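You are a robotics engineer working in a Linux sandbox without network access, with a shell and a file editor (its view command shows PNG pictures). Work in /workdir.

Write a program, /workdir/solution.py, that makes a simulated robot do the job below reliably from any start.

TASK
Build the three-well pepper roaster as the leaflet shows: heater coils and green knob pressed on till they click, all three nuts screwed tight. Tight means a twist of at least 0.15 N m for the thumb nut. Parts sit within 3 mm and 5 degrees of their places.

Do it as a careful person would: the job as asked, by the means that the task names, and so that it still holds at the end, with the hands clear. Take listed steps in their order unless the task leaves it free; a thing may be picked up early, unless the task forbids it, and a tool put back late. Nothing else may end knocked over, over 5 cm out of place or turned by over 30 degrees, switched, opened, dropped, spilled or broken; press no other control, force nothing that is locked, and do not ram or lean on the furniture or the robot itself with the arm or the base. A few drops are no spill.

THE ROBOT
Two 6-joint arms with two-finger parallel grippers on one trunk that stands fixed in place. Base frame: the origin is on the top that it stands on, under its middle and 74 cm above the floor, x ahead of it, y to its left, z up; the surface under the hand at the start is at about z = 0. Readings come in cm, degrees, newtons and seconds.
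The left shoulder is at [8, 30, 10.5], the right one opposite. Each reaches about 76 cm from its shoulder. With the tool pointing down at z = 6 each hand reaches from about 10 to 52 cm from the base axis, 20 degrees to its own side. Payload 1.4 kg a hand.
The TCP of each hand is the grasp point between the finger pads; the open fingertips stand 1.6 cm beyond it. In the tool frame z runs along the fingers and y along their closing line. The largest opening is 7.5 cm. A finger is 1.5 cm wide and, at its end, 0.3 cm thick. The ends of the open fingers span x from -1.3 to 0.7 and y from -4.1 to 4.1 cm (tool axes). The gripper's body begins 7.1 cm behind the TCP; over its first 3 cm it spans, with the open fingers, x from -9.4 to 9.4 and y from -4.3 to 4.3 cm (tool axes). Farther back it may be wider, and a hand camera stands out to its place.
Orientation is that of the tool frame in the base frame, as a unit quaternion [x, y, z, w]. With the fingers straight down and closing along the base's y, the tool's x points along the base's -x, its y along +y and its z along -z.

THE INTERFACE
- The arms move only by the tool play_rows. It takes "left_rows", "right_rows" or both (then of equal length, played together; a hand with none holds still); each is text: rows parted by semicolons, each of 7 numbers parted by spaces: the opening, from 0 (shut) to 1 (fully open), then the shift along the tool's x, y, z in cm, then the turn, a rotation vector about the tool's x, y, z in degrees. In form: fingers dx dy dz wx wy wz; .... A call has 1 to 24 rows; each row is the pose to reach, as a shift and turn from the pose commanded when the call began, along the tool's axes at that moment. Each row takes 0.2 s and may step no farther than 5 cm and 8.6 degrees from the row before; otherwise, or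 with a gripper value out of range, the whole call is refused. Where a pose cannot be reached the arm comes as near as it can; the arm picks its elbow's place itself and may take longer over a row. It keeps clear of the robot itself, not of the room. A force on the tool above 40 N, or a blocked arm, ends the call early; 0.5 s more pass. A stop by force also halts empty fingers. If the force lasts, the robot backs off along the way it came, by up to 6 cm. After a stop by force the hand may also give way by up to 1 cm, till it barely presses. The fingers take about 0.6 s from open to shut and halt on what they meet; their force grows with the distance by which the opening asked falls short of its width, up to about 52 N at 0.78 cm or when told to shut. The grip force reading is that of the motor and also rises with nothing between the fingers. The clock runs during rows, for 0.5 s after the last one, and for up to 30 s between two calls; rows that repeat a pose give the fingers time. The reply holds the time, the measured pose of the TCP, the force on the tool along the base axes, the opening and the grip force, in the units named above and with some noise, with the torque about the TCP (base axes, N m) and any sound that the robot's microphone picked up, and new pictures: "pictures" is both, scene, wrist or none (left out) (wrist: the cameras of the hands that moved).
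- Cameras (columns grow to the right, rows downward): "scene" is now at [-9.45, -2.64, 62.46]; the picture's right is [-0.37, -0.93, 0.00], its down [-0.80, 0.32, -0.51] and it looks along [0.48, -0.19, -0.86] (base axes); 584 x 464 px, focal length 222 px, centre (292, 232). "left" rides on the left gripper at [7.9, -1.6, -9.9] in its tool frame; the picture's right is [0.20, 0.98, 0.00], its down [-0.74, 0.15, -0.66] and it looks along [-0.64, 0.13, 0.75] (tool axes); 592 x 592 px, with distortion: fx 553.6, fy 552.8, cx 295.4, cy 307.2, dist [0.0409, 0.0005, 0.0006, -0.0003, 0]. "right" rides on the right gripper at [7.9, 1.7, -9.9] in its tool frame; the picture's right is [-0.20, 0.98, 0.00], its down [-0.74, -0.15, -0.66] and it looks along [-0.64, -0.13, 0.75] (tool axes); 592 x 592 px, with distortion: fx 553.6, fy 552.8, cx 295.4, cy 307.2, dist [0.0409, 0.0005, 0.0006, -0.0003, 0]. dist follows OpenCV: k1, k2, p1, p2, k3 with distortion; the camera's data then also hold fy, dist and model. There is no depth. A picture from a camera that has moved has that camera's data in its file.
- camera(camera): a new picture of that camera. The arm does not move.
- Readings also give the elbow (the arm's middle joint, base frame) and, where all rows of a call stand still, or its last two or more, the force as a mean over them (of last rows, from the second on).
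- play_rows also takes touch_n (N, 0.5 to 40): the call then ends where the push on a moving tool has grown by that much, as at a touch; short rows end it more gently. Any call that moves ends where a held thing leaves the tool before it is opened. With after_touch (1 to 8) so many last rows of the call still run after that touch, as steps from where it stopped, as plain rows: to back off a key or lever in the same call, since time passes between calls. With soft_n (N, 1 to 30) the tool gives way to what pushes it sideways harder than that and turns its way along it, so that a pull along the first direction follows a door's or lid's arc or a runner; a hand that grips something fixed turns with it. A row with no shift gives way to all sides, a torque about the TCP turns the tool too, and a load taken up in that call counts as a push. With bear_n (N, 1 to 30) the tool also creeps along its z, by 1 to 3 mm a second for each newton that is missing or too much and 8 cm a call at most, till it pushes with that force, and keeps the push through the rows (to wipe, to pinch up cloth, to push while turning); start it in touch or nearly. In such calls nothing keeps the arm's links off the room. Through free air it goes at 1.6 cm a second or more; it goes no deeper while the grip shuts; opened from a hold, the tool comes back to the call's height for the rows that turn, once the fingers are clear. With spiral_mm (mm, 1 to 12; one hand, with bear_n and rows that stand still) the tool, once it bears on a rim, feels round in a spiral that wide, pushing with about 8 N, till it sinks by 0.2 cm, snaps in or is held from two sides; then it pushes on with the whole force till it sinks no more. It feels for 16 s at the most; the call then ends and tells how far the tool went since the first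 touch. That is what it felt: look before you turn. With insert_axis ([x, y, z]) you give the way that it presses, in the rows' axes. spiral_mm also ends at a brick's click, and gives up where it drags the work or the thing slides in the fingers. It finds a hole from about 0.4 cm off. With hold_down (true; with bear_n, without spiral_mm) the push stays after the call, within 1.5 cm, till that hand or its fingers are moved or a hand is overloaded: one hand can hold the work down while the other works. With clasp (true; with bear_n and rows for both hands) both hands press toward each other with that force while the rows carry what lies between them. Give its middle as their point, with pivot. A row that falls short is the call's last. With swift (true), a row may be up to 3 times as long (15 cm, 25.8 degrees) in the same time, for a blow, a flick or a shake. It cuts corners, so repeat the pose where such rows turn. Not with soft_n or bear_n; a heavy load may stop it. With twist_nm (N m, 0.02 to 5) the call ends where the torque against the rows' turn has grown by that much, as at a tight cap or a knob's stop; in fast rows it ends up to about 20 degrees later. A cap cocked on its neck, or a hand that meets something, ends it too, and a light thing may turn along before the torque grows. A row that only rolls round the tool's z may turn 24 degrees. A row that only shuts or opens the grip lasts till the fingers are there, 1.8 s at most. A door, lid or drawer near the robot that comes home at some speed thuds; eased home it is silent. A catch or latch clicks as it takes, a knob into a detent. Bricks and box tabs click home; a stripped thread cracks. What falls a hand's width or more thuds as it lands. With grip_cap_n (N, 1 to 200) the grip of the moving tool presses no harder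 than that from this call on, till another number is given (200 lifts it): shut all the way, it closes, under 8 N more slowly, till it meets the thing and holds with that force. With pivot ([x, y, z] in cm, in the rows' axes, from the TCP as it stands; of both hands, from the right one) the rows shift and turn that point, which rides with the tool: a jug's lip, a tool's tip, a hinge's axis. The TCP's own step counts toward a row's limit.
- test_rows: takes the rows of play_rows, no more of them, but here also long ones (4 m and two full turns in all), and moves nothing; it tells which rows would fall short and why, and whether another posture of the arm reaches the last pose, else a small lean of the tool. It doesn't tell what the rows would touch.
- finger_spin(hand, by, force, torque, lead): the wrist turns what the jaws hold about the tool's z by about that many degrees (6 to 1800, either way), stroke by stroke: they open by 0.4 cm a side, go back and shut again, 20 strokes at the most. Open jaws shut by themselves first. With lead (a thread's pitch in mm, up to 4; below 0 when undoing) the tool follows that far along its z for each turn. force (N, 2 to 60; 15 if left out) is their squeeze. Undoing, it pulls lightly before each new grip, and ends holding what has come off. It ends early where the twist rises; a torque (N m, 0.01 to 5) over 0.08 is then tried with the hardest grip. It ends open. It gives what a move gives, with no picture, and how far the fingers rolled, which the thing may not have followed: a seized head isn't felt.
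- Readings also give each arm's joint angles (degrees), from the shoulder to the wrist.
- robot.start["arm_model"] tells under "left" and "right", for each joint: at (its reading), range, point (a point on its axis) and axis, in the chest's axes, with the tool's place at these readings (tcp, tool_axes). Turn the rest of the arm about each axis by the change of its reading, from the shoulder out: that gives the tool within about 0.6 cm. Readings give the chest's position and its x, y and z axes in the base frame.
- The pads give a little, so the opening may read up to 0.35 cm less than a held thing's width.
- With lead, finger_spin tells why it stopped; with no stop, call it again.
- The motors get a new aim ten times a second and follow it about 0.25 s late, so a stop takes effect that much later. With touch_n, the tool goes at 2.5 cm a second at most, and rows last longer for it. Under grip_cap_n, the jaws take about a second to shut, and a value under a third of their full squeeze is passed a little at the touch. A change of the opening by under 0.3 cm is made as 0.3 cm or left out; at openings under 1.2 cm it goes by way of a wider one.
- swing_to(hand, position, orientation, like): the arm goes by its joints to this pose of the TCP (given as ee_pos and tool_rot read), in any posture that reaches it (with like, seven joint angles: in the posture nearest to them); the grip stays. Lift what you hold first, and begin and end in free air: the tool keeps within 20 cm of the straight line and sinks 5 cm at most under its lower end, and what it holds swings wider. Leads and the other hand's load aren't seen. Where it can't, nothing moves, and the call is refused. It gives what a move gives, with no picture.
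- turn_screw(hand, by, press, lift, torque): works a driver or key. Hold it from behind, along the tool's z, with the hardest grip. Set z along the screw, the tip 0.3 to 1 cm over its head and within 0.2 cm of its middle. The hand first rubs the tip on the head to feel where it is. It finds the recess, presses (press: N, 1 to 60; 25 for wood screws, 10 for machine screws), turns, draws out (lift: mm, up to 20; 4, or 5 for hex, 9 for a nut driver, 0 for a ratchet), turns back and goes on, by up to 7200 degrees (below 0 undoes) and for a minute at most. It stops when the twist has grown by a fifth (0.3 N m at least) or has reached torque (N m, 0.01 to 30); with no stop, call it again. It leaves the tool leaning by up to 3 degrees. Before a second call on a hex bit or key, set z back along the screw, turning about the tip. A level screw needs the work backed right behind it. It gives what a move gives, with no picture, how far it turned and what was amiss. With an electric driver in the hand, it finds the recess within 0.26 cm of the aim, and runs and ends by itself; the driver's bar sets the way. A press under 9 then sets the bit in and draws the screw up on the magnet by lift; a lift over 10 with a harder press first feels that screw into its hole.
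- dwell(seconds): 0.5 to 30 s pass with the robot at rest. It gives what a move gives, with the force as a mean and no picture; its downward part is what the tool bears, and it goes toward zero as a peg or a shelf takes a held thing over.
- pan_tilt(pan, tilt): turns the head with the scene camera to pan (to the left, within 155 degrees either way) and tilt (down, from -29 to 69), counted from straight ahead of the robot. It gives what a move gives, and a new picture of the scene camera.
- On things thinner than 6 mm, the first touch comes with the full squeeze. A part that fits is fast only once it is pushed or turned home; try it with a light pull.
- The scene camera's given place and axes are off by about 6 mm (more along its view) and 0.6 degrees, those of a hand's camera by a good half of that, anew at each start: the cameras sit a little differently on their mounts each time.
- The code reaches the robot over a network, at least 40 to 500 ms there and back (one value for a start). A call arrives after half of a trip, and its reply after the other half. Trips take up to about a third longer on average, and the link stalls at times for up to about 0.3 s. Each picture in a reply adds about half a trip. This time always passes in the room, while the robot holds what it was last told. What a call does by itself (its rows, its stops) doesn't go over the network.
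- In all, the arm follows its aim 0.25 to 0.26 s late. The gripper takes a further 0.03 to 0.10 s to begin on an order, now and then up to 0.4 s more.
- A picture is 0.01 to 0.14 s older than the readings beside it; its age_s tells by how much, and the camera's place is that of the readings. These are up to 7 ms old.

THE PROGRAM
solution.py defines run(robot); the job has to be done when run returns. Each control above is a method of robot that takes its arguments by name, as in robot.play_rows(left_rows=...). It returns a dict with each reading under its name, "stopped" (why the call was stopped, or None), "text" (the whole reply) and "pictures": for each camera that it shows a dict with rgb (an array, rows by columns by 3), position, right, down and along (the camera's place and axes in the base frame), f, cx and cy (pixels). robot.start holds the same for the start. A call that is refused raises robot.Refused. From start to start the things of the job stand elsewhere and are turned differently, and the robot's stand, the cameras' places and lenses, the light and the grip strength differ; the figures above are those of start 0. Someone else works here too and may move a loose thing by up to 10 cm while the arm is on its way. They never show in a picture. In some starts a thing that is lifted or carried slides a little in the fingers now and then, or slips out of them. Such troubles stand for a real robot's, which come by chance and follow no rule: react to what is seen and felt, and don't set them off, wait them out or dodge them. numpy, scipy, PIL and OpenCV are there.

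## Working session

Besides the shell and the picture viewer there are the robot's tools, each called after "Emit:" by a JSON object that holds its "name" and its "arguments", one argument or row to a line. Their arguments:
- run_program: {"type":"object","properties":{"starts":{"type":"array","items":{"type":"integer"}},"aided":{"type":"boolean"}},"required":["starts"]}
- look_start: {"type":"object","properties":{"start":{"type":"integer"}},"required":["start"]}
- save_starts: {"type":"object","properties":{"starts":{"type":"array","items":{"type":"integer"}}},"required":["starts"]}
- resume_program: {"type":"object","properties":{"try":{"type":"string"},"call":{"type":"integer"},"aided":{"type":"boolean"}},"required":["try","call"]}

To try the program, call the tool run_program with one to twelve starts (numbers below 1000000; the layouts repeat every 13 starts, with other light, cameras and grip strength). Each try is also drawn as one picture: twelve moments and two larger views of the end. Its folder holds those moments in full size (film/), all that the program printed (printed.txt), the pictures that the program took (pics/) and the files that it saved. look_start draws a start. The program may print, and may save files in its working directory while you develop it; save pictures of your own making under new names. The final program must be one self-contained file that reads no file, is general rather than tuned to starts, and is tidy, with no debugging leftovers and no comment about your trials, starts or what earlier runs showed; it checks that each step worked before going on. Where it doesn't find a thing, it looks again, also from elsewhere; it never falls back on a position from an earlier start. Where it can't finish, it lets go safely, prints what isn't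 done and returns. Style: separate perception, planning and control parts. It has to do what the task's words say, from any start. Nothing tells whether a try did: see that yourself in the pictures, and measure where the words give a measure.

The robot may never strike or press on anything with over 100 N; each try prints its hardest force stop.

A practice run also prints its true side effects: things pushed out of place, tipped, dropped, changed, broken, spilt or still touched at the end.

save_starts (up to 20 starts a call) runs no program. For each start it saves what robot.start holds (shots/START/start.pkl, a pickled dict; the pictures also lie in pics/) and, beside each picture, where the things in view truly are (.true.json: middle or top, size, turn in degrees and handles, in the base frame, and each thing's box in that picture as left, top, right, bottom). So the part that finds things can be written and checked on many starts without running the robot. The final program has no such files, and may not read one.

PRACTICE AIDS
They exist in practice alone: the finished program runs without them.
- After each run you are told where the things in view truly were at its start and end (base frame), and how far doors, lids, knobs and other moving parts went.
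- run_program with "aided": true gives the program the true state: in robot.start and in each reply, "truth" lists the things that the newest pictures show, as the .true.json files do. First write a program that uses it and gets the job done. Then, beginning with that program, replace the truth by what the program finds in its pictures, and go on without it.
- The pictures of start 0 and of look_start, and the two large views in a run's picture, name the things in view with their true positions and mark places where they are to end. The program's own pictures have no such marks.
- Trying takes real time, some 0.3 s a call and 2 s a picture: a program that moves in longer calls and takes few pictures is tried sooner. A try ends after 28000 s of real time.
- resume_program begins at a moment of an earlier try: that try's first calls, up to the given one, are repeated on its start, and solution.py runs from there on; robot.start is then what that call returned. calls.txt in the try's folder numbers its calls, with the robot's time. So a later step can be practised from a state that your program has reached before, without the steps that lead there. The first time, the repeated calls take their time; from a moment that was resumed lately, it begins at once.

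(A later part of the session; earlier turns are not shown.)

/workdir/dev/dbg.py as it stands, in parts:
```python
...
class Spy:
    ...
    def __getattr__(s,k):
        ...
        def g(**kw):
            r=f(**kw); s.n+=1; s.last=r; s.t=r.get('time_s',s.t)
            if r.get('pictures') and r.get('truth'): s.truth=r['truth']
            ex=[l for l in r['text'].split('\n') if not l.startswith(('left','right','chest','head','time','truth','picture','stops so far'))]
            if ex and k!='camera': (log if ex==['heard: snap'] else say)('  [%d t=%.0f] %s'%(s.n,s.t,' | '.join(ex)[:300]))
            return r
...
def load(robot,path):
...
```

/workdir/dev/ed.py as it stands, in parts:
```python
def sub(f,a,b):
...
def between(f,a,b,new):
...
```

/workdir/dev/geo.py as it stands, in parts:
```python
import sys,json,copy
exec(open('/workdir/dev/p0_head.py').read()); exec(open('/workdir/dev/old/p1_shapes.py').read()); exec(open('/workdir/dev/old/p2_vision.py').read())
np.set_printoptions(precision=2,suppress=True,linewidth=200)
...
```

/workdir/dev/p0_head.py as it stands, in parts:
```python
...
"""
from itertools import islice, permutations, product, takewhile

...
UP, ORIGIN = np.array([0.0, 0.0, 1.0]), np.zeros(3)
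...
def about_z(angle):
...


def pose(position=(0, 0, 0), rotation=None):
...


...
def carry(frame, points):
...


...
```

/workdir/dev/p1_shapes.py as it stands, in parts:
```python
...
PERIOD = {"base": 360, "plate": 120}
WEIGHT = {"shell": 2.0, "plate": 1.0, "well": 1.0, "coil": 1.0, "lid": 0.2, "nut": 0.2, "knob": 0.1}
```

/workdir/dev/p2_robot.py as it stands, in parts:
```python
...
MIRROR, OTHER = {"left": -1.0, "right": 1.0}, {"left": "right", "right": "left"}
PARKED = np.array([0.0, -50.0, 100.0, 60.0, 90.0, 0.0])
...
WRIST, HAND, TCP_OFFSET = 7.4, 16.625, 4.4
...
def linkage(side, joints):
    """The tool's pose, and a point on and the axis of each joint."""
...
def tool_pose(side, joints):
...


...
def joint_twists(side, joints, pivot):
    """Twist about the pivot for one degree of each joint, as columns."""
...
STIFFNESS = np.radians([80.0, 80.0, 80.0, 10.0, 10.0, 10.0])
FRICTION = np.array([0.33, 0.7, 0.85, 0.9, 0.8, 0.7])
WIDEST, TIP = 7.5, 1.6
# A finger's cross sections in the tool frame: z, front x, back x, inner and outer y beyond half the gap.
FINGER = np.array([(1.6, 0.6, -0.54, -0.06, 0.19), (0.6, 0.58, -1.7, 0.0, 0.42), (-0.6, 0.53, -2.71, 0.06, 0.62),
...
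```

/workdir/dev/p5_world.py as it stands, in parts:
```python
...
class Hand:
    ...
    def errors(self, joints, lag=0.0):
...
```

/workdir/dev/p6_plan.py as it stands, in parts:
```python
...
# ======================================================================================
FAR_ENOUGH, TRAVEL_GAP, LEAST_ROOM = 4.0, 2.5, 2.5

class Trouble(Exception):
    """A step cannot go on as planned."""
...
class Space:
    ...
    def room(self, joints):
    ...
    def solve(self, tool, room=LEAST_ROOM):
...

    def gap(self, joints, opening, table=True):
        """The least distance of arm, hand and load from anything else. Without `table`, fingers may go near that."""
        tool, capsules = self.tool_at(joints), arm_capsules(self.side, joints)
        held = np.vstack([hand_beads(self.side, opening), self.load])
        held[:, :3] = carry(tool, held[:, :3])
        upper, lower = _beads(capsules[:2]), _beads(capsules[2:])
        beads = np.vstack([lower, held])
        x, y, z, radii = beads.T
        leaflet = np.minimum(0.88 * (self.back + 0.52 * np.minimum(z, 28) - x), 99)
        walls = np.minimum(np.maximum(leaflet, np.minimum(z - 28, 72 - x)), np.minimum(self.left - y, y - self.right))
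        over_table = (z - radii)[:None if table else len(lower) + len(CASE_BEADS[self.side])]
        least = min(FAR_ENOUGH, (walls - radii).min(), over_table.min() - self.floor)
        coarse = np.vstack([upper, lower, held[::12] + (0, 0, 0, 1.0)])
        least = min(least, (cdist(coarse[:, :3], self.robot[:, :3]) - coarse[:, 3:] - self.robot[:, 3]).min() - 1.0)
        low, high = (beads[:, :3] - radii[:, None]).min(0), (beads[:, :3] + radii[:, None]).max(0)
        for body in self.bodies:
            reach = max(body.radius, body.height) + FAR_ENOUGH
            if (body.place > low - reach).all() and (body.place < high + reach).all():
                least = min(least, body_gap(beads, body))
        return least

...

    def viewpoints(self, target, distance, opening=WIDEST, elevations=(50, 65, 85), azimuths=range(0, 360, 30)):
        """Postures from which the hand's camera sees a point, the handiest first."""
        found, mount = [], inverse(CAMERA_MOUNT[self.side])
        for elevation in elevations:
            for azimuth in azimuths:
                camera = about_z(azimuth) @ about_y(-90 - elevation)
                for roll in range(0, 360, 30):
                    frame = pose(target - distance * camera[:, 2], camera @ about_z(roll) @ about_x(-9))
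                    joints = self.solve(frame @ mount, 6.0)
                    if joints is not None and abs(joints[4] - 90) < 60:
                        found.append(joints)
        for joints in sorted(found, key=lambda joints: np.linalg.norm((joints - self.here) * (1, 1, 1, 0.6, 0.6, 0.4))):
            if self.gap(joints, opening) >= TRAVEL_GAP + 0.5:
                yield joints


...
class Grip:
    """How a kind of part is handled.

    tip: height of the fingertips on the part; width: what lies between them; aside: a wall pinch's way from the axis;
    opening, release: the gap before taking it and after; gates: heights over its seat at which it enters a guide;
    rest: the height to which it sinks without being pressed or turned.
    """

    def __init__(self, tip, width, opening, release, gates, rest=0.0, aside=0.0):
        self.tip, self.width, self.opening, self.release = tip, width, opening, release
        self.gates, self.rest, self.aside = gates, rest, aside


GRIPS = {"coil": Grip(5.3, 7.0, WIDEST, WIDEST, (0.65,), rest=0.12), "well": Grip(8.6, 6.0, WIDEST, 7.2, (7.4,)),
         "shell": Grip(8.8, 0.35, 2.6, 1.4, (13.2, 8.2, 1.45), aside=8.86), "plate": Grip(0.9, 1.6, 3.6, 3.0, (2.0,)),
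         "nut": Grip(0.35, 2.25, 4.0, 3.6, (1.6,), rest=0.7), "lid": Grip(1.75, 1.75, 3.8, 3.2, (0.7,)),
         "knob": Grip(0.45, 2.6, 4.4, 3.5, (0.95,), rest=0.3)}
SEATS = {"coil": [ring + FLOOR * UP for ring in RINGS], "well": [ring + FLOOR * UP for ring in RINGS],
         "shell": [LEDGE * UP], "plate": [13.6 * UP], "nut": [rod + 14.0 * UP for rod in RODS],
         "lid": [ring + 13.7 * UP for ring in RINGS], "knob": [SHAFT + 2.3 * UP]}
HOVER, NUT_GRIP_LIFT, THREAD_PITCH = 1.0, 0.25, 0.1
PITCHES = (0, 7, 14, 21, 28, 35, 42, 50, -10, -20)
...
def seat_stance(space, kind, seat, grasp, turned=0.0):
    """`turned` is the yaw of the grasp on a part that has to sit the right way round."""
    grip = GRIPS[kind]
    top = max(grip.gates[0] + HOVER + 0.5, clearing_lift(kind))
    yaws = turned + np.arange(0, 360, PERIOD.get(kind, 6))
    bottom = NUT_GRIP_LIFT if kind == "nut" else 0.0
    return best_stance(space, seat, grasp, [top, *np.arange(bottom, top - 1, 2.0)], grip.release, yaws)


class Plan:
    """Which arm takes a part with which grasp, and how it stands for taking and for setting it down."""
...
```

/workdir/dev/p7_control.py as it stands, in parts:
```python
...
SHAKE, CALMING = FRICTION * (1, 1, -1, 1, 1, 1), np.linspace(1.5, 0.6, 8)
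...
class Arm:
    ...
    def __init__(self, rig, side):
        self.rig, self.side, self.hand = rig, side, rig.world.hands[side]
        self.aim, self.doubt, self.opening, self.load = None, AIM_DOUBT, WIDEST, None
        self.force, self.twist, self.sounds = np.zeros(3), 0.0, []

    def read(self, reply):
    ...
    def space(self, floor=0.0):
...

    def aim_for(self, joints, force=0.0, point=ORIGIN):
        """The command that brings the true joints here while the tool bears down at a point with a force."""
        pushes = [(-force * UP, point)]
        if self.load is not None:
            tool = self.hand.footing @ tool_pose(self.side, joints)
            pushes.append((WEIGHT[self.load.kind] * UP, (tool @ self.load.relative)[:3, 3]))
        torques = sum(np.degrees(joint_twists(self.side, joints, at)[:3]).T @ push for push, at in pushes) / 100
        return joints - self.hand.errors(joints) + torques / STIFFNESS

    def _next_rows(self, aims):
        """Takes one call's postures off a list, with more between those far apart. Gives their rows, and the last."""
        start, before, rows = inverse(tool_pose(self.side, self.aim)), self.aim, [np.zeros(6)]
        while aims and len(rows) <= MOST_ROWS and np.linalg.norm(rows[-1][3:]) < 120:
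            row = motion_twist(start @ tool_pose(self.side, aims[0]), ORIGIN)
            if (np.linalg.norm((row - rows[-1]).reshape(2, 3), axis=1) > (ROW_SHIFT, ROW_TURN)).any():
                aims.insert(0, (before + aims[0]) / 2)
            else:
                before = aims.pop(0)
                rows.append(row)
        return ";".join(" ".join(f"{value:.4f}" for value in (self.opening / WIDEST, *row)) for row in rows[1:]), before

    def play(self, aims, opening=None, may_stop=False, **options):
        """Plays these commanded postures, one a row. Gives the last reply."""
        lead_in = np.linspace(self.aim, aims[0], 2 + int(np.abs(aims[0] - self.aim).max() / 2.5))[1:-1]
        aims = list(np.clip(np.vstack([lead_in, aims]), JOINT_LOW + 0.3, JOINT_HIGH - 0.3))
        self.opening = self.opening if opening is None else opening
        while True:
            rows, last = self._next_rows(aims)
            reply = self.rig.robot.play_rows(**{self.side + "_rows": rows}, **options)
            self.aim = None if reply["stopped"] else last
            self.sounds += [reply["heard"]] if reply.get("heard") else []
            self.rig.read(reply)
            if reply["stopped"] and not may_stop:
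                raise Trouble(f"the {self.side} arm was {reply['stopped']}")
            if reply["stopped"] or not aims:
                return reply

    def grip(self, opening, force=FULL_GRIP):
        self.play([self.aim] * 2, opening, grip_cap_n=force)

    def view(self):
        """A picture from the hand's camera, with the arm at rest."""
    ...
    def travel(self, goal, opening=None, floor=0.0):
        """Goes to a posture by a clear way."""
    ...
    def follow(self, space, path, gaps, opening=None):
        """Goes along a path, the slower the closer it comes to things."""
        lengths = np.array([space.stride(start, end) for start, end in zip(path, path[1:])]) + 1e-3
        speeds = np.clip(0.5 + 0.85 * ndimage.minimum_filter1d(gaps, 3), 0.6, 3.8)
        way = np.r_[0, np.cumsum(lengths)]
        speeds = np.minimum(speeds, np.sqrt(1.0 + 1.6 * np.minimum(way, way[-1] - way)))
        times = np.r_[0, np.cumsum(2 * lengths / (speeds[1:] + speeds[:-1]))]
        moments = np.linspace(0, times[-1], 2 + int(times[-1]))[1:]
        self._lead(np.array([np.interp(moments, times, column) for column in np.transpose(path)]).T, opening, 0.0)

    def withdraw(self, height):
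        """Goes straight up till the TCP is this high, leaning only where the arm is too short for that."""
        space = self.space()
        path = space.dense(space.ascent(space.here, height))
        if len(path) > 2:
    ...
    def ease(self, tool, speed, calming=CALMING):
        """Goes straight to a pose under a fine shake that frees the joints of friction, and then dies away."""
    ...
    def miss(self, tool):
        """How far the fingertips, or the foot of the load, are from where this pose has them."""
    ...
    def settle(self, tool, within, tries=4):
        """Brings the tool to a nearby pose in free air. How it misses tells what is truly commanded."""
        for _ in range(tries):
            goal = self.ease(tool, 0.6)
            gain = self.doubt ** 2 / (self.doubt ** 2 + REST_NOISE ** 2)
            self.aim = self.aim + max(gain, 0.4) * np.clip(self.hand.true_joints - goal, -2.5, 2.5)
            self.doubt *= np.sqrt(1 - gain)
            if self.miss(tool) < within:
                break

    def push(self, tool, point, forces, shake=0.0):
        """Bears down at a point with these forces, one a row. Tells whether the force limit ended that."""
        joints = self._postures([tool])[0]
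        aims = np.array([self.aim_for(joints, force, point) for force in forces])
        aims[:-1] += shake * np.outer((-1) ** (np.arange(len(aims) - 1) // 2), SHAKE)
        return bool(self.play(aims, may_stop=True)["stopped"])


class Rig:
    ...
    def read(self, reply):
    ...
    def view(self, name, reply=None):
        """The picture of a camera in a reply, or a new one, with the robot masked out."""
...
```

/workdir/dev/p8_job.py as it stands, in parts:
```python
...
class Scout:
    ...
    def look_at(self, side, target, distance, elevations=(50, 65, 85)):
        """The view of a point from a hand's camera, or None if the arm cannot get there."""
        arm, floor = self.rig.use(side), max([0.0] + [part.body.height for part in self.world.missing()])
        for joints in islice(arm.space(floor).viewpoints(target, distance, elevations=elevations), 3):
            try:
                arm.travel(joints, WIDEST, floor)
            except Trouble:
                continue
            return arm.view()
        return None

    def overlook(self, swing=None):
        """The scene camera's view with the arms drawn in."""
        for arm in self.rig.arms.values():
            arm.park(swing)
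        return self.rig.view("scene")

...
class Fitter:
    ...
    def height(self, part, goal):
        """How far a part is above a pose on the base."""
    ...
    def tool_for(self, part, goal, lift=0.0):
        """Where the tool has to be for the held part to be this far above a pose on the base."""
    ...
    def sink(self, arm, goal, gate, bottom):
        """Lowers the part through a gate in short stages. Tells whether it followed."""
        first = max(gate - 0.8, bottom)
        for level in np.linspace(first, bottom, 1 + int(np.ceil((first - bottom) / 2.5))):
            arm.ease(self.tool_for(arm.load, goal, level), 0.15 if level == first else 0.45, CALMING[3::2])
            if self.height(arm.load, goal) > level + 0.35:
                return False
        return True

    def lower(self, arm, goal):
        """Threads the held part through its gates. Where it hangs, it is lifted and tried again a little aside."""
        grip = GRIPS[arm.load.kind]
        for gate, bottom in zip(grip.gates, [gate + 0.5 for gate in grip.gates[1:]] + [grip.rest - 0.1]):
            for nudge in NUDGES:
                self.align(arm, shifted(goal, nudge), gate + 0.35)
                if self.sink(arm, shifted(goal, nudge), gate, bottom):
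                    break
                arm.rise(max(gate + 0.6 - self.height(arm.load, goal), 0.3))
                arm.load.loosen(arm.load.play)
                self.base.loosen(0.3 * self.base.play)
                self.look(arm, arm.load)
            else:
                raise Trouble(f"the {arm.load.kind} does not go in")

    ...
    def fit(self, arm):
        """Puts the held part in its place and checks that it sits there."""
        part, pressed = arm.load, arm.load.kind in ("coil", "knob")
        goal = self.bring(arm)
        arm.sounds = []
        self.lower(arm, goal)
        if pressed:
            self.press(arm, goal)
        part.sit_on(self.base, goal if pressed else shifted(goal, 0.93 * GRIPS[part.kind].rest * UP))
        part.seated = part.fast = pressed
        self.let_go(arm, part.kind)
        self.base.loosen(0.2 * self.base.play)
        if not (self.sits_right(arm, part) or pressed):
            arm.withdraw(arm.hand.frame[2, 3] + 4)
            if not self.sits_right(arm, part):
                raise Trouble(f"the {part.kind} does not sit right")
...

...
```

```bash
cd /workdir/dev; cat t8.py t9.py x6.py; cat sf.py; cat dv.py; cat t4.py; ls ../runs; nproc; free -g
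```

```text
from t7 import *
from scipy.optimize import least_squares
J=np.array([j for p,g,j,h in rows]); hit=np.array([h for p,g,j,h in rows]); gaps=np.array([g for p,g,j,h in rows])
L=[linkage('right',j) for j in J]; T=np.array([l[0] for l in L]); P=np.array([l[1] for l in L]); AX=np.array([l[2] for l in L])
def seg(p,a,b):
    d=b-a; t=np.clip(((p-a)*d).sum(-1)/(d*d).sum(-1),0,1); return np.linalg.norm(p-a-t[...,None]*d,axis=-1)
names='rail_x0 rail_x1 rail_y rail_z rail_r  mot_z mot_r cam_x cam_y cam_z cam_r fin_x fin_z fin_r fin_y  j5_out j5_r  foot_h  up_r  px pz p2x pole_r  plate_y plate_z plate_r  bar_x bar_z bar_r j2_w j2_r'.split()
x0=np.array([-8,0,3.9,-7.5,3, -11,4, 8,1.7,-11,3, -2,-2,2,0.5, 7,4, 8, 3.5, -1,3,-12,3, 7,0,3, 0,3,3, 3,3.5],float)
def model(x):
    p=dict(zip(names,x)); S=[(xx,s*p['rail_y'],p['rail_z'],p['rail_r']) for xx in np.linspace(p['rail_x0'],p['rail_x1'],4) for s in(-1,1)]
    S+=[(-4.4,0,p['mot_z'],p['mot_r']),(-4.4,0,-16.6,p['mot_r']),(p['cam_x'],p['cam_y'],p['cam_z'],p['cam_r'])]
    S=np.tile(np.array(S),(len(J),1,1))
    F=np.array([[(f*p['fin_x'],s*(g/2+p['fin_y']),p['fin_z']*f+(1-f)*1.0,p['fin_r']) for s in(-1,1) for f in (0,1)] for g in gaps]); S=np.concatenate([S,F],1)
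    C=np.einsum('nij,nkj->nki',T[:,:3,:3],S[...,:3])+T[:,None,:3,3]
    C=np.concatenate([C,(P[:,4]-p['j5_out']*AX[:,4])[:,None]],1); R=np.c_[S[...,3],np.full(len(C),p['j5_r'])]; A=np.array
    d=[seg(C,A([6,-30,0.]),A([6,-30,p['foot_h']]))-4.0,seg(C,P[:,1:2],P[:,2:3])-p['up_r'],seg(C,A([p['px'],0,p['pz']]),A([p['p2x'],0,60.]))-p['pole_r'],
       seg(C,A([6,-30-p['plate_y'],p['plate_z']]),A([6,-30+p['plate_y'],p['plate_z']]))-p['plate_r'],seg(C,A([p['bar_x'],-30,p['bar_z']]),A([p['bar_x'],30,p['bar_z']]))-p['bar_r'],
       seg(C,P[:,1:2]-p['j2_w']*AX[:,1:2],P[:,1:2]+p['j2_w']*AX[:,1:2])-p['j2_r']]
    return (np.array(d)-R).transpose(1,0,2)
def res(x):
    g=model(x).reshape(len(J),-1).min(1); return np.r_[np.where(hit,g,np.minimum(g,0)),0.05*(x-x0)]
rng=np.random.default_rng(int(sys.argv[1])); best=None
for tr in range(6):
    r=least_squares(res,x0+rng.normal(0,1.2,len(x0)),loss='soft_l1',f_scale=0.8,max_nfev=50)
    if best is None or r.cost<best.cost: best=r
x=best.x; print(round(best.cost,1),' '.join('%s=%.1f'%a for a in zip(names,x))); G=model(x); g=G.reshape(len(J),-1).min(1)
print(np.percentile(g[hit],[0,2,10,50,90,98,100])); print(collections.Counter(map(lambda a:tuple(map(int,np.unravel_index(a,G.shape[1:]))),G.reshape(len(J),-1).argmin(1)[hit])).most_common(14))
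from t7 import *
import dv
B=dv._beads
def own(j,gap):
    T=tool_pose('right',j); hb=hand_beads('right',gap); hb=np.c_[carry(T,hb[:,:3]),hb[:,3]]; ca=arm_capsules('right',j)
    a=np.vstack([hb,B(ca[3:])]); b=B([(SHOULDER['right']*(1,1,0),SHOULDER['right'],4.6),ca[0],POLE]); d=cdist(a[:,:3],b[:,:3])-a[:,3:]-b[:,3]
    i,k=np.unravel_index(d.argmin(),d.shape); return d.min(),carry(inverse(T),a[i,:3]),b[k,:3]
out=[]
for pole,gap,js,t in D:
    m=re.search(r'\(row (\d+): ([^;]*); short by ([\d.]+) cm and ([\d.]+)',t)
    if m and int(m[1])>3 and 'body' in m[2]:
        k=int(m[1])-3; j=js[k]+(js[k-1]-js[k])*min(float(m[3]),1); g,a,b=own(j,gap); out.append((g,pole,gap,k,m[3],m[4],j.round(0),a.round(0),b.round(0),tool_pose('right',j)[:3,3].round(0)))
out.sort(key=lambda o:-o[0])
for o in out[:14]+out[14::22]: print('%.1f'%o[0],*o[1:])
print(np.percentile([float(o[4]) for o in out],[0,10,50,90,100])); print(D[0][3]); print([d[3] for d in D if 'row 3:' in d[3] or 'row 2:' in d[3]][:2])
def run(robot):
    job=fresh(robot); robot=job.rig.robot.r
    for a in job.arms.values(): a.withdraw(30.0)
    job.arms['left'].park(); arm=job.arms['right']
    arm.travel(joints_for('right',pose((28,-22,20),hand_rotation(20,35))))
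    arm.settle(arm.hand.frame,0.03)
    rng=np.random.default_rng(0); out=[]; here=inverse(tool_pose('right',arm.aim)); t0=time.time()
    while len(out)<420 and time.time()-t0<420:
        pole=len(out)%3==2
        centre=np.array([-1.,0,0]) if pole else SHOULDER['right']*(1,1,0)
        az=rng.uniform(-70,50) if pole else rng.uniform(-60,80); z=rng.choice([rng.uniform(1,6),rng.uniform(6,18)],p=[.75,.25])
        far,near=(centre+r*direction(az)+z*UP for r in (22,4))
        head=bearing((far+near)/2-SHOULDER['right'])+rng.uniform(-118,118)
        R=hand_rotation(head,rng.choice([0,0,7,14,21,28,35,-10,-20]))
        line=[pose(p,R) for p in np.linspace(far,near,19)]; js=[joints_for('right',T) for T in line]
        n=len(list(takewhile(lambda j:joint_room(j)>1,js)))
        if n<8 or np.abs(np.diff(js[:n],axis=0)).max()>25: continue
        gap=rng.choice([2.5,4,7.5]); mid=[tool_pose('right',j) for j in np.linspace(arm.aim,js[0],4)[1:]]
        rows=';'.join(' '.join('%.3f'%v for v in (gap/7.5,*motion_twist(here@T,ORIGIN))) for T in mid+line[1:n])
        try: t=robot.test_rows(right_rows=rows)['text']
        except robot.Refused as e: t='refused %s'%e
        out.append((pole,gap,np.array(js[:n]),t))
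    pickle.dump(out,open('lim.pkl','wb')); print(len(out),time.time()-t0)
from dv import *
from dv import _outline_points
from scipy.spatial import cKDTree
def gather(specs,kind,maxd=30):
    out=[]
    for f in specs:
        d=lf(f); W=d['world']; v=None
        for p in W.parts:
            if p.kind==kind and p.known and d['name']!='scene':
                if v is None: v=W.view(d['name'],d['picture']); W.mask_robot(v)
                if v.covers(p.body) and np.linalg.norm(carry(p.frame,UP*p.body.height/2)-v.eye)<maxd:
                    if W.find(v,p,least_share=0.35).good:
                        v2=copy.copy(v); v2.tag=f[-26:]; out.append([v2,p.frame,W.bodies([p])])
    return out
def shapefit(L,make,G,keys,iters=(5,4,3,3,2.5,2.5),sd=0.3):
    G=dict(G); G0=dict(G); n=len(keys)
    for reach in iters:
        H=np.eye(n)/sd**2; g=np.array([G0[k]-G[k] for k in keys])/sd**2; keep=[]; sh=[]
        for e in L:
            v,F,oth=e; b=Body(make(G),F); piv=carry(F,UP*b.height/2); o=body_outline(v,b,oth,3)
            if len(o)<20: keep.append(None); continue
            off,w=o.search(reach); w=w/(1+(off/(0.45*reach))**2)**2; A=o.slopes(piv); B=np.zeros((len(o),n)); sh.append((o.search(2.5)[1]*np.exp(-0.5*(off/1.2)**2)).sum()/np.where(o.unsure,0.5,1).sum())
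            for i,k in enumerate(keys):
                G2=dict(G); G2[k]+=0.001; P=_outline_points(v,Body(make(G2),F),3)[0]; dd,j=cKDTree(P).query(o.points)
                B[:,i]=np.where(dd<0.003,((v.project(P[j])-o.pixels)*o.normals).sum(1)/0.001,0)
            N=A.T@(w[:,None]*A)+np.diag([30,30,30,1,1,1.]); C=A.T@(w[:,None]*B); r=A.T@(w*off)
            H+=B.T@(w[:,None]*B)-C.T@np.linalg.solve(N,C); g+=B.T@(w*off)-C.T@np.linalg.solve(N,r); keep.append((N,C,r,piv))
        d=np.linalg.solve(H,g)
        for k,x in zip(keys,d): G[k]+=x
        for e,kk in zip(L,keep):
            if kk: e[1]=twist_motion(np.linalg.solve(kk[0],kk[2]-kk[1]@d),kk[3])@e[1]
    print(len(L),'views; share',np.percentile(sh,[0,25,50,100]),' '.join('%s=%.3f(%.3f)'%(k,G[k],s) for k,s in zip(keys,np.sqrt(np.diag(np.linalg.inv(H))))))
    return G
def files(*pats): return [f for p in pats for f in sorted(glob.glob('/workdir/runs/'+p+'.pkl'))]
def showfit(L,make,G,idx,cols=3,sc=1): sheet([draw(L[i][0],[body_outline(L[i][0],Body(make(G),L[i][1]),L[i][2],4)],sc,text=L[i][0].tag) for i in idx],cols)
import sys,json,copy,pickle,time,glob,os
for _f in sorted(glob.glob('/workdir/dev/p[0-9]_*.py')): exec(compile(open(_f).read(),_f,'exec'))
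np.set_printoptions(precision=2,suppress=True,linewidth=200)
def loadp(f):
    d=json.load(open(f+'.json')); d['rgb']=cv2.imread(f+'.png')[:,:,::-1]; return d
def draw(v,outs,sc=1,rot=True,text=''):
    im=cv2.resize(np.clip(v.rgb,0,255).astype(np.uint8),None,fx=sc,fy=sc,interpolation=cv2.INTER_CUBIC).copy()
    h=cv2.resize(v.hidden.astype(np.uint8),im.shape[1::-1],interpolation=cv2.INTER_NEAREST)
    im[(h>0)&(cv2.erode(h,np.ones((3,3)))==0)]=(255,0,255)
    for o in outs:
        if not len(o): continue
        off,w=o.search(3)
        for p,a,b in zip(o.pixels,off,w):
            c=(0,255,0) if b>0.2 and abs(a)<1 else (255,255,0) if b>0.2 else (255,0,0)
            q=((p+0.5)*sc-0.5).round().astype(int); cv2.rectangle(im,tuple(q),tuple(q+(1 if sc>1 else 0)),c,-1)
    im=np.ascontiguousarray(im[::-1,::-1]) if rot and im.shape[0]==im.shape[1] else im
    cv2.putText(im,text,(4,14),0,0.45,(255,255,0),1)
    return im
def drawall(W,v,sc=1,text='',sp=4):
    return draw(v,[body_outline(v,p.body,W.bodies([p]),sp) for p in W.parts if p.known],sc,text=text)
def sheet(ims,cols,out='/tmp/m1.png'):
    h=max(i.shape[0] for i in ims); w=max(i.shape[1] for i in ims)
    W=np.zeros((h*((len(ims)+cols-1)//cols),w*min(cols,len(ims)),3),np.uint8)
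    for k,i in enumerate(ims): W[k//cols*h:k//cols*h+i.shape[0],k%cols*w:k%cols*w+i.shape[1]]=i
    cv2.imwrite(out,W[:,:,::-1])
KIND={'roaster base':'base','clay well':'well','heater coil':'coil','roaster shell':'shell','roaster top plate':'plate','well lid':'lid','thumb nut':'nut','green knob':'knob'}
def read_pose(r,s): return pose(r[s+'_ee_pos'],Rotation.from_quat(r[s+'_tool_rot']).as_matrix())
def world_of(r):
    W=World()
    for s,h in W.hands.items(): h.read(joints_for(s,read_pose(r,s)),np.zeros(6),r[s+'_finger_gap'])
    return W
def truth_frame(t):
    T=pose([*t['centre'][:2],t['foot_top_z'][0]],about_z(t['yaw']+90))
    return T@pose([2.1,0,0]) if t['name']=='roaster base' else T
#END
sys.modules.setdefault('solmod',sys.modules[__name__])
def lv(run,tag):
    return lf(glob.glob(f'/workdir/runs/{run}/v{tag}_*.pkl')[0])
def lf(f):
    d=pickle.load(open(f,'rb'))
    if np.asarray(d['picture']['rgb']).ndim<3: d['picture']['rgb']=cv2.imdecode(d['picture']['rgb'],1)
    return d
def crop(run,tag,x,y,w,s=480):
    im=np.ascontiguousarray(np.asarray(lv(run,tag)['picture']['rgb'])[::-1,::-1]); return (255*(cv2.resize(im[y:y+w,x:x+w],(s,s),interpolation=cv2.INTER_CUBIC)/255.)**.75).astype(np.uint8)
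def ck(path):
    return pickle.load(open(glob.glob('/workdir/runs/'+path)[0],'rb'))[0]
def redraw(run,tag,sc=1):
    d=lv(run,tag); W=d['world']; v=W.view(d['name'],d['picture']); W.mask_robot(v)
    for p in W.parts:
        if p.known and v.covers(p.body): W.find(v,p)
    return drawall(W,v,sc,tag)
from dv import *
def truthworld(st):
    r=pickle.load(open(f'/workdir/shots/{st}/start.pkl','rb')); W=world_of(r); seen=[]
    for f in glob.glob(f'/workdir/shots/{st}/pics/*.true.json'):
        d=json.load(open(f)); d=d['things'] if isinstance(d,dict) else d
        for t in d:
            if t['name'] in KIND:
                F=truth_frame(t); ps=[p for p in W.parts if p.kind==KIND[t['name']]]
                if not any(p.known and flat_distance(p.place,F[:3,3])<1 for p in ps): [p for p in ps if not p.known][0].stand_at(F,0.1)
    for s,h in W.hands.items(): h.read(np.r_[ASIDE[s],PARKED[1:]],np.zeros(6),7.5)
    W.take_bounds(); return W
if __name__=='__main__':
  for st in map(int,sys.argv[1:]):
    W=truthworld(st); o=f'{st} base {W.base.place[:2]}: '; t0=time.time()
    for kind in ('coil','well','shell','plate','nut','lid','knob'):
        ps=[p for p in W.parts if p.kind==kind and p.known]; o+='\n  '+kind
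        for p,s in zip(ps,SEATS[kind]):
            pl=plan_transfer(W,p,W.base.frame@pose(s))
            o+=' | NONE %s'%p.place[:2] if pl is None else ' | %s p%.0f %.1f/%.1f y%.0f'%(pl.side[0],np.degrees(np.arcsin(pl.grasp[0,2])),pl.pick.merit,pl.seat.merit,wrapped(pl.seat.yaw))
            p.mount(W.base,pose(s),spread_of(0,0))
    print(o.replace('\n  ',' ## '),'%.0fs'%(time.time()-t0))
002_start1
003_start8
004_start8
005_start1
005_start8
006_start1
006_start8
007_start7
008_start0
009_start1
009_start4
010_start1
010_start4
011_start1
012_start1
013_start1
014_start1
015_start1
016_start1
017_start1
018_start1
019_start1
020_start1
021_start1
022_start0
022_start4
022_start7
022_start8
023_start1
023_start11
023_start2
024_start2
025_start2
2
               total        used        free      shared  buff/cache   available
Mem:               3           0           3           0           0           3
Swap:              0           0           0
```

```bash
cd /workdir/dev; cat ed.py; cat > /tmp/e1.py <<'EOF'
import sys; sys.path.insert(0,'/workdir/dev')
from ed import *
sub('p2_robot.py','''WIDEST, TIP = 7.5, 1.6
''','''

def bearing_down(side, joints, force, point):
    """How far the joints' commands have to lead them for the tool to bear down at a point with a force."""
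    return -force * np.degrees(joint_twists(side, joints, point)[2]) / 100 / STIFFNESS


WIDEST, TIP = 7.5, 1.6
''')
open('p2_robot.py','a').write('''# The robot keeps these spheres on the hand away from these capsules on its body, each two ends and a radius.
GUARDED_HAND = np.array([(x, y, -5.9, 2.5) for x in (-7.2, -4.9, -2.7, -0.4) for y in (-4.8, 4.8)]
                        + [(-TCP_OFFSET, 0, -11, 4.5)] + [(8.5, y, -11.8, 2.2) for y in (-1.8, 1.8)])
GUARDED_BODY = ([(3.3, 0, 2.5, -22, 0, 60, 2.0), (4, -30, 3, 4, 30, 3, 1.0)]
                + [(6, y, 0, 6, y, 8.5, 4.0) for y in (-30, 30)]
                + [(6, y - 6.8, 3.7, 6, y + 6.8, 3.7, 4.0) for y in (-30, 30)])


def guard_gap(side, joints, opening):
    """How far a commanded posture is from those that the robot refuses, lest it meet itself."""
    tool, points, axes = linkage(side, joints)
    fingers = [(x, y * opening / 2, z, 1.2) for x, z in ((0, 1.0), (-2, -2.0)) for y in (-1, 1)]
    beads = np.vstack([GUARDED_HAND, fingers])
    places = np.vstack([carry(tool, beads[:, :3]), points[4] - 6.5 * MIRROR[side] * axes[4]])[:, None]
    body = np.vstack([GUARDED_BODY, np.r_[points[1], points[2], 4.0]])
    starts, spans = body[:, :3], body[:, 3:6] - body[:, :3]
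    shares = np.clip(((places - starts) * spans).sum(-1) / (spans ** 2).sum(-1), 0, 1)
    distances = np.linalg.norm(places - starts - shares[..., None] * spans, axis=-1)
    return (distances - body[:, 6] - np.r_[beads[:, 3], 5.0][:, None]).min()


''')
EOF
python /tmp/e1.py; tail -32 p2_robot.py | head -12; cat t7.py | head -20
cat > /tmp/t.py <<'EOF'
import sys; sys.path.insert(0,'/workdir/dev')
from t7 import *
J=np.array([j for p,g,j,h in rows]); hit=np.array([h for p,g,j,h in rows]); gaps=np.array([g for p,g,j,h in rows])
g=np.array([guard_gap('right',j,x) for j,x in zip(J,gaps)])
print(np.percentile(g[hit],[0,2,10,50,90,98,100]), np.percentile(g[~hit],[0,2,10,50]), hit.sum())
print(guard_gap('right',np.r_[-55,PARKED[1:]],7.5),guard_gap('left',np.r_[-30,PARKED[1:]],7.5))
t=time.time(); [guard_gap('right',J[0],4) for _ in range(1000)]; print(time.time()-t)
EOF
python /tmp/t.py
```

```text
def sub(f,a,b):
    s=open(f).read(); assert s.count(a)==1,(f,a,s.count(a)); open(f,'w').write(s.replace(a,b))
def between(f,a,b,new):
    s=open(f).read(); i=s.index(a); j=s.index(b,i+1) if b else len(s); open(f,'w').write(s[:i]+new+s[j:])
def arm_capsules(side, joints):
    """The links behind the gripper, each as two ends and a radius."""
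    tool, points, axes = linkage(side, joints)
    _, shoulder, elbow, wrist, hub, _ = points
    outward = -axes[4] * MIRROR[side]
    knee = elbow + 0.238 * np.cross(wrist - elbow, axes[2]) + 0.056 * (wrist - elbow)
    return [(shoulder, elbow, 4.2), (elbow, knee, 5.4), (knee, wrist, 4.0), (wrist, wrist + 6 * outward, 3.6),
            (hub + 4 * outward, hub + 8 * outward, 3.4), (hub, carry(tool, (-TCP_OFFSET, 0, -10.5)), 3.3),
            (carry(tool, (-1, 0, -12)), carry(tool @ CAMERA_MOUNT[side], (0, 0, -3)), 1.6)]


# The robot keeps these spheres on the hand away from these capsules on its body, each two ends and a radius.
from dv import *
import re,collections
D=pickle.load(open('/workdir/runs/025_start2/lim.pkl','rb')); rows=[]; why=collections.Counter()
for pole,gap,js,t in D:
    m=re.search(r'\(row (\d+): ([^;]*); short by ([\d.]+) cm',t)
    if not m: why[t[:40]]+=1; rows.append((pole,gap,js[-1],False)); continue
    k=int(m[1])-3; why[(pole,m[2],k>0)]+=1
    if k>0 and 'body' in m[2]:
        s=np.clip(float(m[3]),0,1); rows.append((pole,gap,js[k]+(js[k-1]-js[k])*s,True))
if __name__=='__main__':
    print(why)
    def parts(j,gap):
        T=tool_pose('right',j); hb=hand_beads('right',gap); hb=np.c_[carry(T,hb[:,:3]),hb[:,3]]; nc=len(CASE_BEADS['right']); ca=arm_capsules('right',j)
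        import dv
        B=dv._beads; low=B(ca[2:]); up=B(ca[:1])
        def g(a,b): return (cdist(a[:,:3],b[:,:3])-a[:,3:]-b[:,3]).min()
        foot=B([(SHOULDER['right']*(1,1,0),SHOULDER['right'],4.6)]); pl=B([POLE])
        return [g(hb[:nc],foot),g(hb[nc:],foot),g(B(ca[5:]),foot),g(hb,up),g(B(ca[3:]),up),g(hb,pl),g(low,pl),body_gap(hb,FEET[0]),body_gap(hb,FEET[2])]
    for pole in (False,True):
        X=np.array([parts(j,gap)+[*tool_pose('right',j)[:3,3],j[3]+j[1]+j[2],j[5]] for p,gap,j,hit in rows if hit and p==pole])
[-3.68 -3.31 -1.5  -0.11  0.4   1.1   1.59] [-0.68 -0.68 -0.2   0.96] 366
11.119920402468509 11.119920402468512
0.09652495384216309
```

```bash
cd /workdir/dev; cat > /tmp/e1.py <<'EOF'
import sys; sys.path.insert(0,'/workdir/dev')
from ed import *
sub('p6_plan.py','''        least = min(FAR_ENOUGH, (walls - radii).min(), over_table.min() - self.floor)
''','''        least = min(FAR_ENOUGH, (walls - radii).min(), over_table.min() - self.floor,
                    2 * guard_gap(self.side, joints - self.errors, opening) - 1.0)
''')
sub('p6_plan.py','''    def gap(self, joints, opening, table=True):''','''    def can_press(self, joints, point, opening):
        """Whether the soft arm can be commanded far enough beyond a posture to press its hardest at a point."""
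        aim = joints + bearing_down(self.side, joints, HARDEST_PRESS, point)
        return self.room(aim) >= 0 and guard_gap(self.side, aim - self.errors, opening) >= 0.6

    def gap(self, joints, opening, table=True):''')
sub('p6_plan.py','FAR_ENOUGH, TRAVEL_GAP, LEAST_ROOM = 4.0, 2.5, 2.5','FAR_ENOUGH, TRAVEL_GAP, LEAST_ROOM, HARDEST_PRESS = 4.0, 2.5, 2.5, 42.0')
sub('p6_plan.py','''    yaws = turned + np.arange(0, 360, PERIOD.get(kind, 6))
''','''    yaws = turned + np.arange(0, 360, PERIOD.get(kind, 6))
    if kind in PRESSED:
        postures = [space.solve(seat @ pose(rotation=about_z(yaw)) @ grasp) for yaw in yaws]
        yaws = [yaw for yaw, joints in zip(yaws, postures)
                if joints is not None and space.can_press(joints, seat[:3, 3], grip.width)]
''')
sub('p6_plan.py','''HOVER, NUT_GRIP_LIFT''','''PRESSED = ("coil", "knob")
HOVER, NUT_GRIP_LIFT''')
sub('p8_job.py','arm.load.kind in ("coil", "knob")','arm.load.kind in PRESSED')
sub('p6_plan.py','''    rest: the height to which it sinks without being pressed or turned.
    """

    def __init__(self, tip, width, opening, release, gates, rest=0.0, aside=0.0):
        self.tip, self.width, self.opening, self.release = tip, width, opening, release
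        self.gates, self.rest, self.aside = gates, rest, aside
''','''    rest: the height to which it sinks without being pressed or turned; coax: the push that may help it into a guide.
    """

    def __init__(self, tip, width, opening, release, gates, rest=0.0, aside=0.0, coax=0.0):
        self.tip, self.width, self.opening, self.release = tip, width, opening, release
        self.gates, self.rest, self.aside, self.coax = gates, rest, aside, coax
''')
between('p6_plan.py','GRIPS = {','SEATS = {','''GRIPS = {"coil": Grip(5.3, 7.0, WIDEST, WIDEST, (0.65,), rest=0.12, coax=5.0),
         "well": Grip(8.6, 6.0, WIDEST, 7.2, (7.4,)),
         "shell": Grip(8.8, 0.35, 2.6, 1.4, (13.2, 8.2, 1.45), aside=8.86),
         "plate": Grip(0.9, 1.6, 3.6, 3.0, (2.0,)),
         "nut": Grip(0.35, 2.25, 4.0, 3.6, (1.6,), rest=0.7, coax=3.0),
         "lid": Grip(1.75, 1.75, 3.8, 3.2, (0.7,)),
         "knob": Grip(0.45, 2.6, 4.4, 3.5, (0.95,), rest=0.3, coax=6.0)}
''')
between('p7_control.py','    def aim_for','    def _next_rows','''    def aim_for(self, joints, force=0.0, point=ORIGIN):
        """The command that brings the true joints here while the tool bears down at a point with a force."""
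        aim = joints - self.hand.errors(joints) + bearing_down(self.side, joints, force, point)
        if self.load is not None:
            carried = self.hand.footing @ tool_pose(self.side, joints) @ self.load.relative
            aim -= bearing_down(self.side, joints, WEIGHT[self.load.kind], carried[:3, 3])
        return aim

''')
between('p7_control.py','            self.aim = None if reply["stopped"] else last','    def grip(','''            self.halt = reply["stopped"] or ("held back by its limits" if "out of reach" in reply["text"] else None)
            self.aim = None if self.halt else last
            self.sounds += [reply["heard"]] if reply.get("heard") else []
            self.rig.read(reply)
            if self.halt and not may_stop:
                raise Trouble(f"the {self.side} arm was {self.halt}")
            if self.halt or not aims:
                return reply

''')
sub('p7_control.py','self.force, self.twist, self.sounds = np.zeros(3), 0.0, []','self.force, self.twist, self.sounds, self.halt = np.zeros(3), 0.0, [], None')
sub('p7_control.py','''        return bool(self.play(aims, may_stop=True)["stopped"])''','''        self.play(aims, may_stop=True)
        return self.halt is not None''')
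sub('p7_control.py','Tells whether the force limit ended that.','Tells whether a limit ended that.')
sub('p7_control.py','''opening, 0.0)

    def withdraw''','''opening, 0.0)
        if np.abs(self.hand.true_joints - path[-1]).max() > 7:
            self.aim = self.hand.joints
            raise Trouble(f"the {self.side} arm did not get to its goal")

    def withdraw''')
sub('p7_control.py','''            if self.miss(tool) < within:
                break
''','''            if self.miss(tool) < within:
                return
        if self.miss(tool) > 1.0:
            raise Trouble(f"the {self.side} hand is held up")
''')
between('p8_job.py','        first = max(gate - 0.8, bottom)','    def lower(','''        part, first = arm.load, max(gate - 0.8, bottom)
        for level in np.linspace(first, bottom, 1 + int(np.ceil((first - bottom) / 2.5))):
            tool = self.tool_for(part, goal, level)
            arm.ease(tool, 0.15 if level == first else 0.45, CALMING[3::2])
            if self.height(part, goal) > level + 0.35 and GRIPS[part.kind].coax:
                arm.push(tool, part.place, np.r_[np.full(16, GRIPS[part.kind].coax), np.zeros(5)], 1.1)
            if self.height(part, goal) > level + 0.35:
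                return False
        return True

''')
between('p8_job.py','''        for joints in islice(arm.space(floor)''','    def overlook','''        space = arm.space(floor)
        choices = chain(space.viewpoints(target, distance, elevations), space.viewpoints(target, 0.75 * distance, (45, 60, 75)))
        for joints in islice(choices, 3):
            try:
                arm.travel(joints, WIDEST, floor)
            except Trouble:
                continue
            return arm.view()
        return None

''')
sub('p0_head.py','import islice,','import chain, islice,')
sub('p6_plan.py','def viewpoints(self, target, distance, opening=WIDEST, elevations=(50, 65, 85), azimuths=range(0, 360, 30)):','def viewpoints(self, target, distance, elevations):')
sub('p6_plan.py','for azimuth in azimuths:','for azimuth in range(0, 360, 30):')
sub('p6_plan.py','if self.gap(joints, opening) >= TRAVEL_GAP + 0.5:','if self.gap(joints, WIDEST) >= TRAVEL_GAP + 0.5:')
sub('dbg.py',"if not l.startswith(('left','right','chest','head','time','truth','picture','stops so far'))","if 'out of reach' in l or not l.startswith(('left','right','chest','head','time','truth','picture','stops so far'))")
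EOF
python /tmp/e1.py; (python t4.py 0 1 2 4 6 7 > /tmp/a.txt &  python t4.py 8 9 10 11 12 > /tmp/b.txt; wait); cat /tmp/a.txt /tmp/b.txt
```

```text
0 base [ 30.5 -25. ]:  ## coil | r p0 2.5/2.5 y120 | r p14 2.7/2.7 y0 | r p-20 2.4/2.4 y-120 ## well | r p28 2.7/2.5 y42 | r p28 2.8/2.6 y12 | r p28 2.4/2.2 y6 ## shell | r p35 2.8/1.7 y12 ## plate | r p21 2.3/1.5 y48 ## nut | r p14 2.1/1.8 y24 ## lid | r p21 2.7/2.6 y12 | r p35 2.5/2.7 y24 | r p21 2.8/2.6 y0 ## knob | NONE [ 19.2 -14. ] 10s
1 base [ 30.5 -15. ]:  ## coil | r p7 2.8/2.7 y84 | r p21 2.7/2.3 y6 | r p35 2.1/1.3 y66 ## well | r p28 2.8/2.5 y42 | l p35 2.8/2.6 y-60 | r p50 2.8/2.4 y48 ## shell | r p35 2.8/1.9 y12 ## plate | r p21 2.5/1.8 y60 ## nut | r p21 2.3/1.9 y36 | NONE [ 13.9 -28.8] | r p14 2.7/1.8 y18 ## lid | r p21 2.8/2.6 y30 | r p21 2.8/2.6 y42 | r p21 2.8/2.6 y24 ## knob | NONE [13.5 -8.2] 13s
2 base [ 28.5  -24.67]:  ## coil | r p0 2.5/2.5 y120 | r p14 2.7/2.6 y0 | r p-20 2.5/2.1 y-114 ## well | r p28 2.8/2.5 y42 | r p28 2.8/2.5 y12 | r p35 2.6/2.2 y6 ## shell | r p35 2.8/1.6 y12 ## plate | r p21 2.5/1.5 y48 ## nut ## lid | r p21 2.8/2.6 y12 | r p21 2.8/2.6 y24 | r p21 2.8/2.7 y6 ## knob | NONE [ 17.1 -17.1] 9s
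4 base [32.1   5.57]:  ## coil | l p14 2.8/2.7 y-84 | l p14 2.8/2.6 y0 ## well | l p28 2.8/2.6 y-42 | l p28 2.8/2.5 y-54 | l p28 2.8/2.2 y-54 ## shell | l p42 2.4/1.6 y-48 ## plate | r p28 2.3/1.9 y60 ## nut | l p21 2.8/1.9 y-36 | l p14 2.8/1.8 y-54 | l p21 2.7/1.9 y-48 ## lid | NONE [ 6.5 12.6] | l p21 2.6/2.6 y-42 | l p14 2.4/2.1 y-54 ## knob | l p-20 2.6/1.8 y-132 11s
6 base [ 30.5 -15. ]:  ## coil | r p7 2.5/2.7 y84 | r p14 2.7/2.6 y0 | r p42 2.5/1.3 y72 ## well | r p28 2.8/2.5 y42 | l p35 2.8/2.6 y-60 | r p50 2.6/2.4 y48 ## shell | r p35 2.8/1.9 y12 ## plate | r p21 2.5/1.8 y60 ## nut | r p14 2.1/1.6 y36 | r p21 2.7/1.9 y42 ## lid | r p14 2.5/2.4 y30 | r p21 2.8/2.6 y42 | r p21 2.8/2.6 y24 ## knob | NONE [ 15.  -10.3] 11s
7 base [ 30.5 -25. ]:  ## coil | r p0 2.7/2.5 y120 | r p14 2.7/2.7 y0 | r p-20 1.9/2.4 y-120 ## well | r p28 2.8/2.5 y42 | r p28 2.8/2.6 y12 | r p35 2.7/2.2 y6 ## shell | r p35 2.8/1.7 y12 ## plate | r p21 2.8/1.5 y48 ## nut | r p14 2.7/1.8 y24 ## lid | r p21 2.8/2.6 y12 | r p21 2.8/2.6 y24 | r p21 2.8/2.6 y0 ## knob | NONE [ 13.7 -21.5] 8s
8 base [34.7   5.46]:  ## coil | l p14 2.8/2.6 y-84 | l p14 2.8/2.6 y0 | l p14 2.8/1.4 y-24 ## well | l p28 2.8/2.6 y-42 | l p28 2.8/2.5 y-6 | l p28 2.8/2.2 y-54 ## shell | l p35 2.8/1.9 y-54 ## plate | r p28 2.6/1.8 y60 ## nut | l p21 2.8/1.9 y-30 | r p21 2.8/1.9 y60 | l p28 2.5/1.9 y-42 ## lid | r p35 2.8/2.7 y48 | l p-20 1.6/2.1 y-162 | l p21 2.6/2.6 y-48 ## knob | l p-20 2.7/1.9 y-138 14s
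9 base [ 29.2 -24.7]:  ## coil | r p0 2.7/2.5 y120 | r p14 2.7/2.7 y0 | r p-20 2.3/2.4 y-120 ## well | r p28 2.8/2.5 y42 | r p28 2.8/2.5 y12 | r p35 2.1/2.2 y6 ## shell | r p35 2.8/1.6 y12 ## plate | r p21 2.1/1.5 y48 ## nut | r p14 2.7/1.8 y24 ## lid | r p-20 2.4/2.0 y-114 | r p21 2.8/2.7 y24 | r p21 2.8/2.6 y6 ## knob | NONE [ 18.3 -18.8] 11s
10 base [ 30.6 -14. ]:  ## coil | r p7 2.8/2.7 y84 | r p21 2.7/2.3 y6 | l p28 2.8/1.0 y-54 ## well | r p28 2.8/2.5 y42 | l p35 2.8/2.6 y-60 | r p50 2.5/2.4 y48 ## shell | r p35 2.8/1.9 y54 ## plate | r p21 2.5/1.8 y60 ## nut | r p21 2.7/1.9 y36 | NONE [ 16.3 -28.9] | r p14 2.7/1.8 y18 ## lid | r p21 2.7/2.6 y30 | r p21 2.8/2.7 y42 | r p35 2.5/2.7 y30 ## knob | NONE [18. -6.] 12s
11 base [32.4   5.84]:  ## coil | l p14 2.7/2.7 y-84 | l p14 2.8/2.6 y0 ## well | l p28 2.7/2.6 y-42 | l p28 2.7/2.5 y-54 | l p28 2.8/2.2 y-54 ## shell | l p35 2.7/1.9 y-54 ## plate | r p28 2.5/1.9 y60 ## nut | l p21 2.8/1.9 y-30 | r p28 1.7/1.9 y60 | r p21 2.7/1.9 y42 ## lid | l p21 2.5/2.6 y-36 | l p21 2.6/2.6 y-42 | l p21 2.7/2.6 y-48 ## knob | l p-20 2.6/1.8 y-132 11s
12 base [ 30.5 -25. ]:  ## coil | r p0 2.7/2.5 y120 | r p14 2.8/2.7 y0 | r p-20 2.4/2.4 y-120 ## well | r p28 2.7/2.5 y42 | r p28 2.8/2.6 y12 | r p35 2.6/2.2 y6 ## shell | r p35 2.8/1.7 y12 ## plate | r p21 2.1/1.5 y48 ## nut ## lid | r p14 2.3/2.4 y12 | r p21 2.8/2.6 y24 | r p21 2.6/2.6 y0 ## knob | NONE [ 16.6 -13.7] 8s
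```

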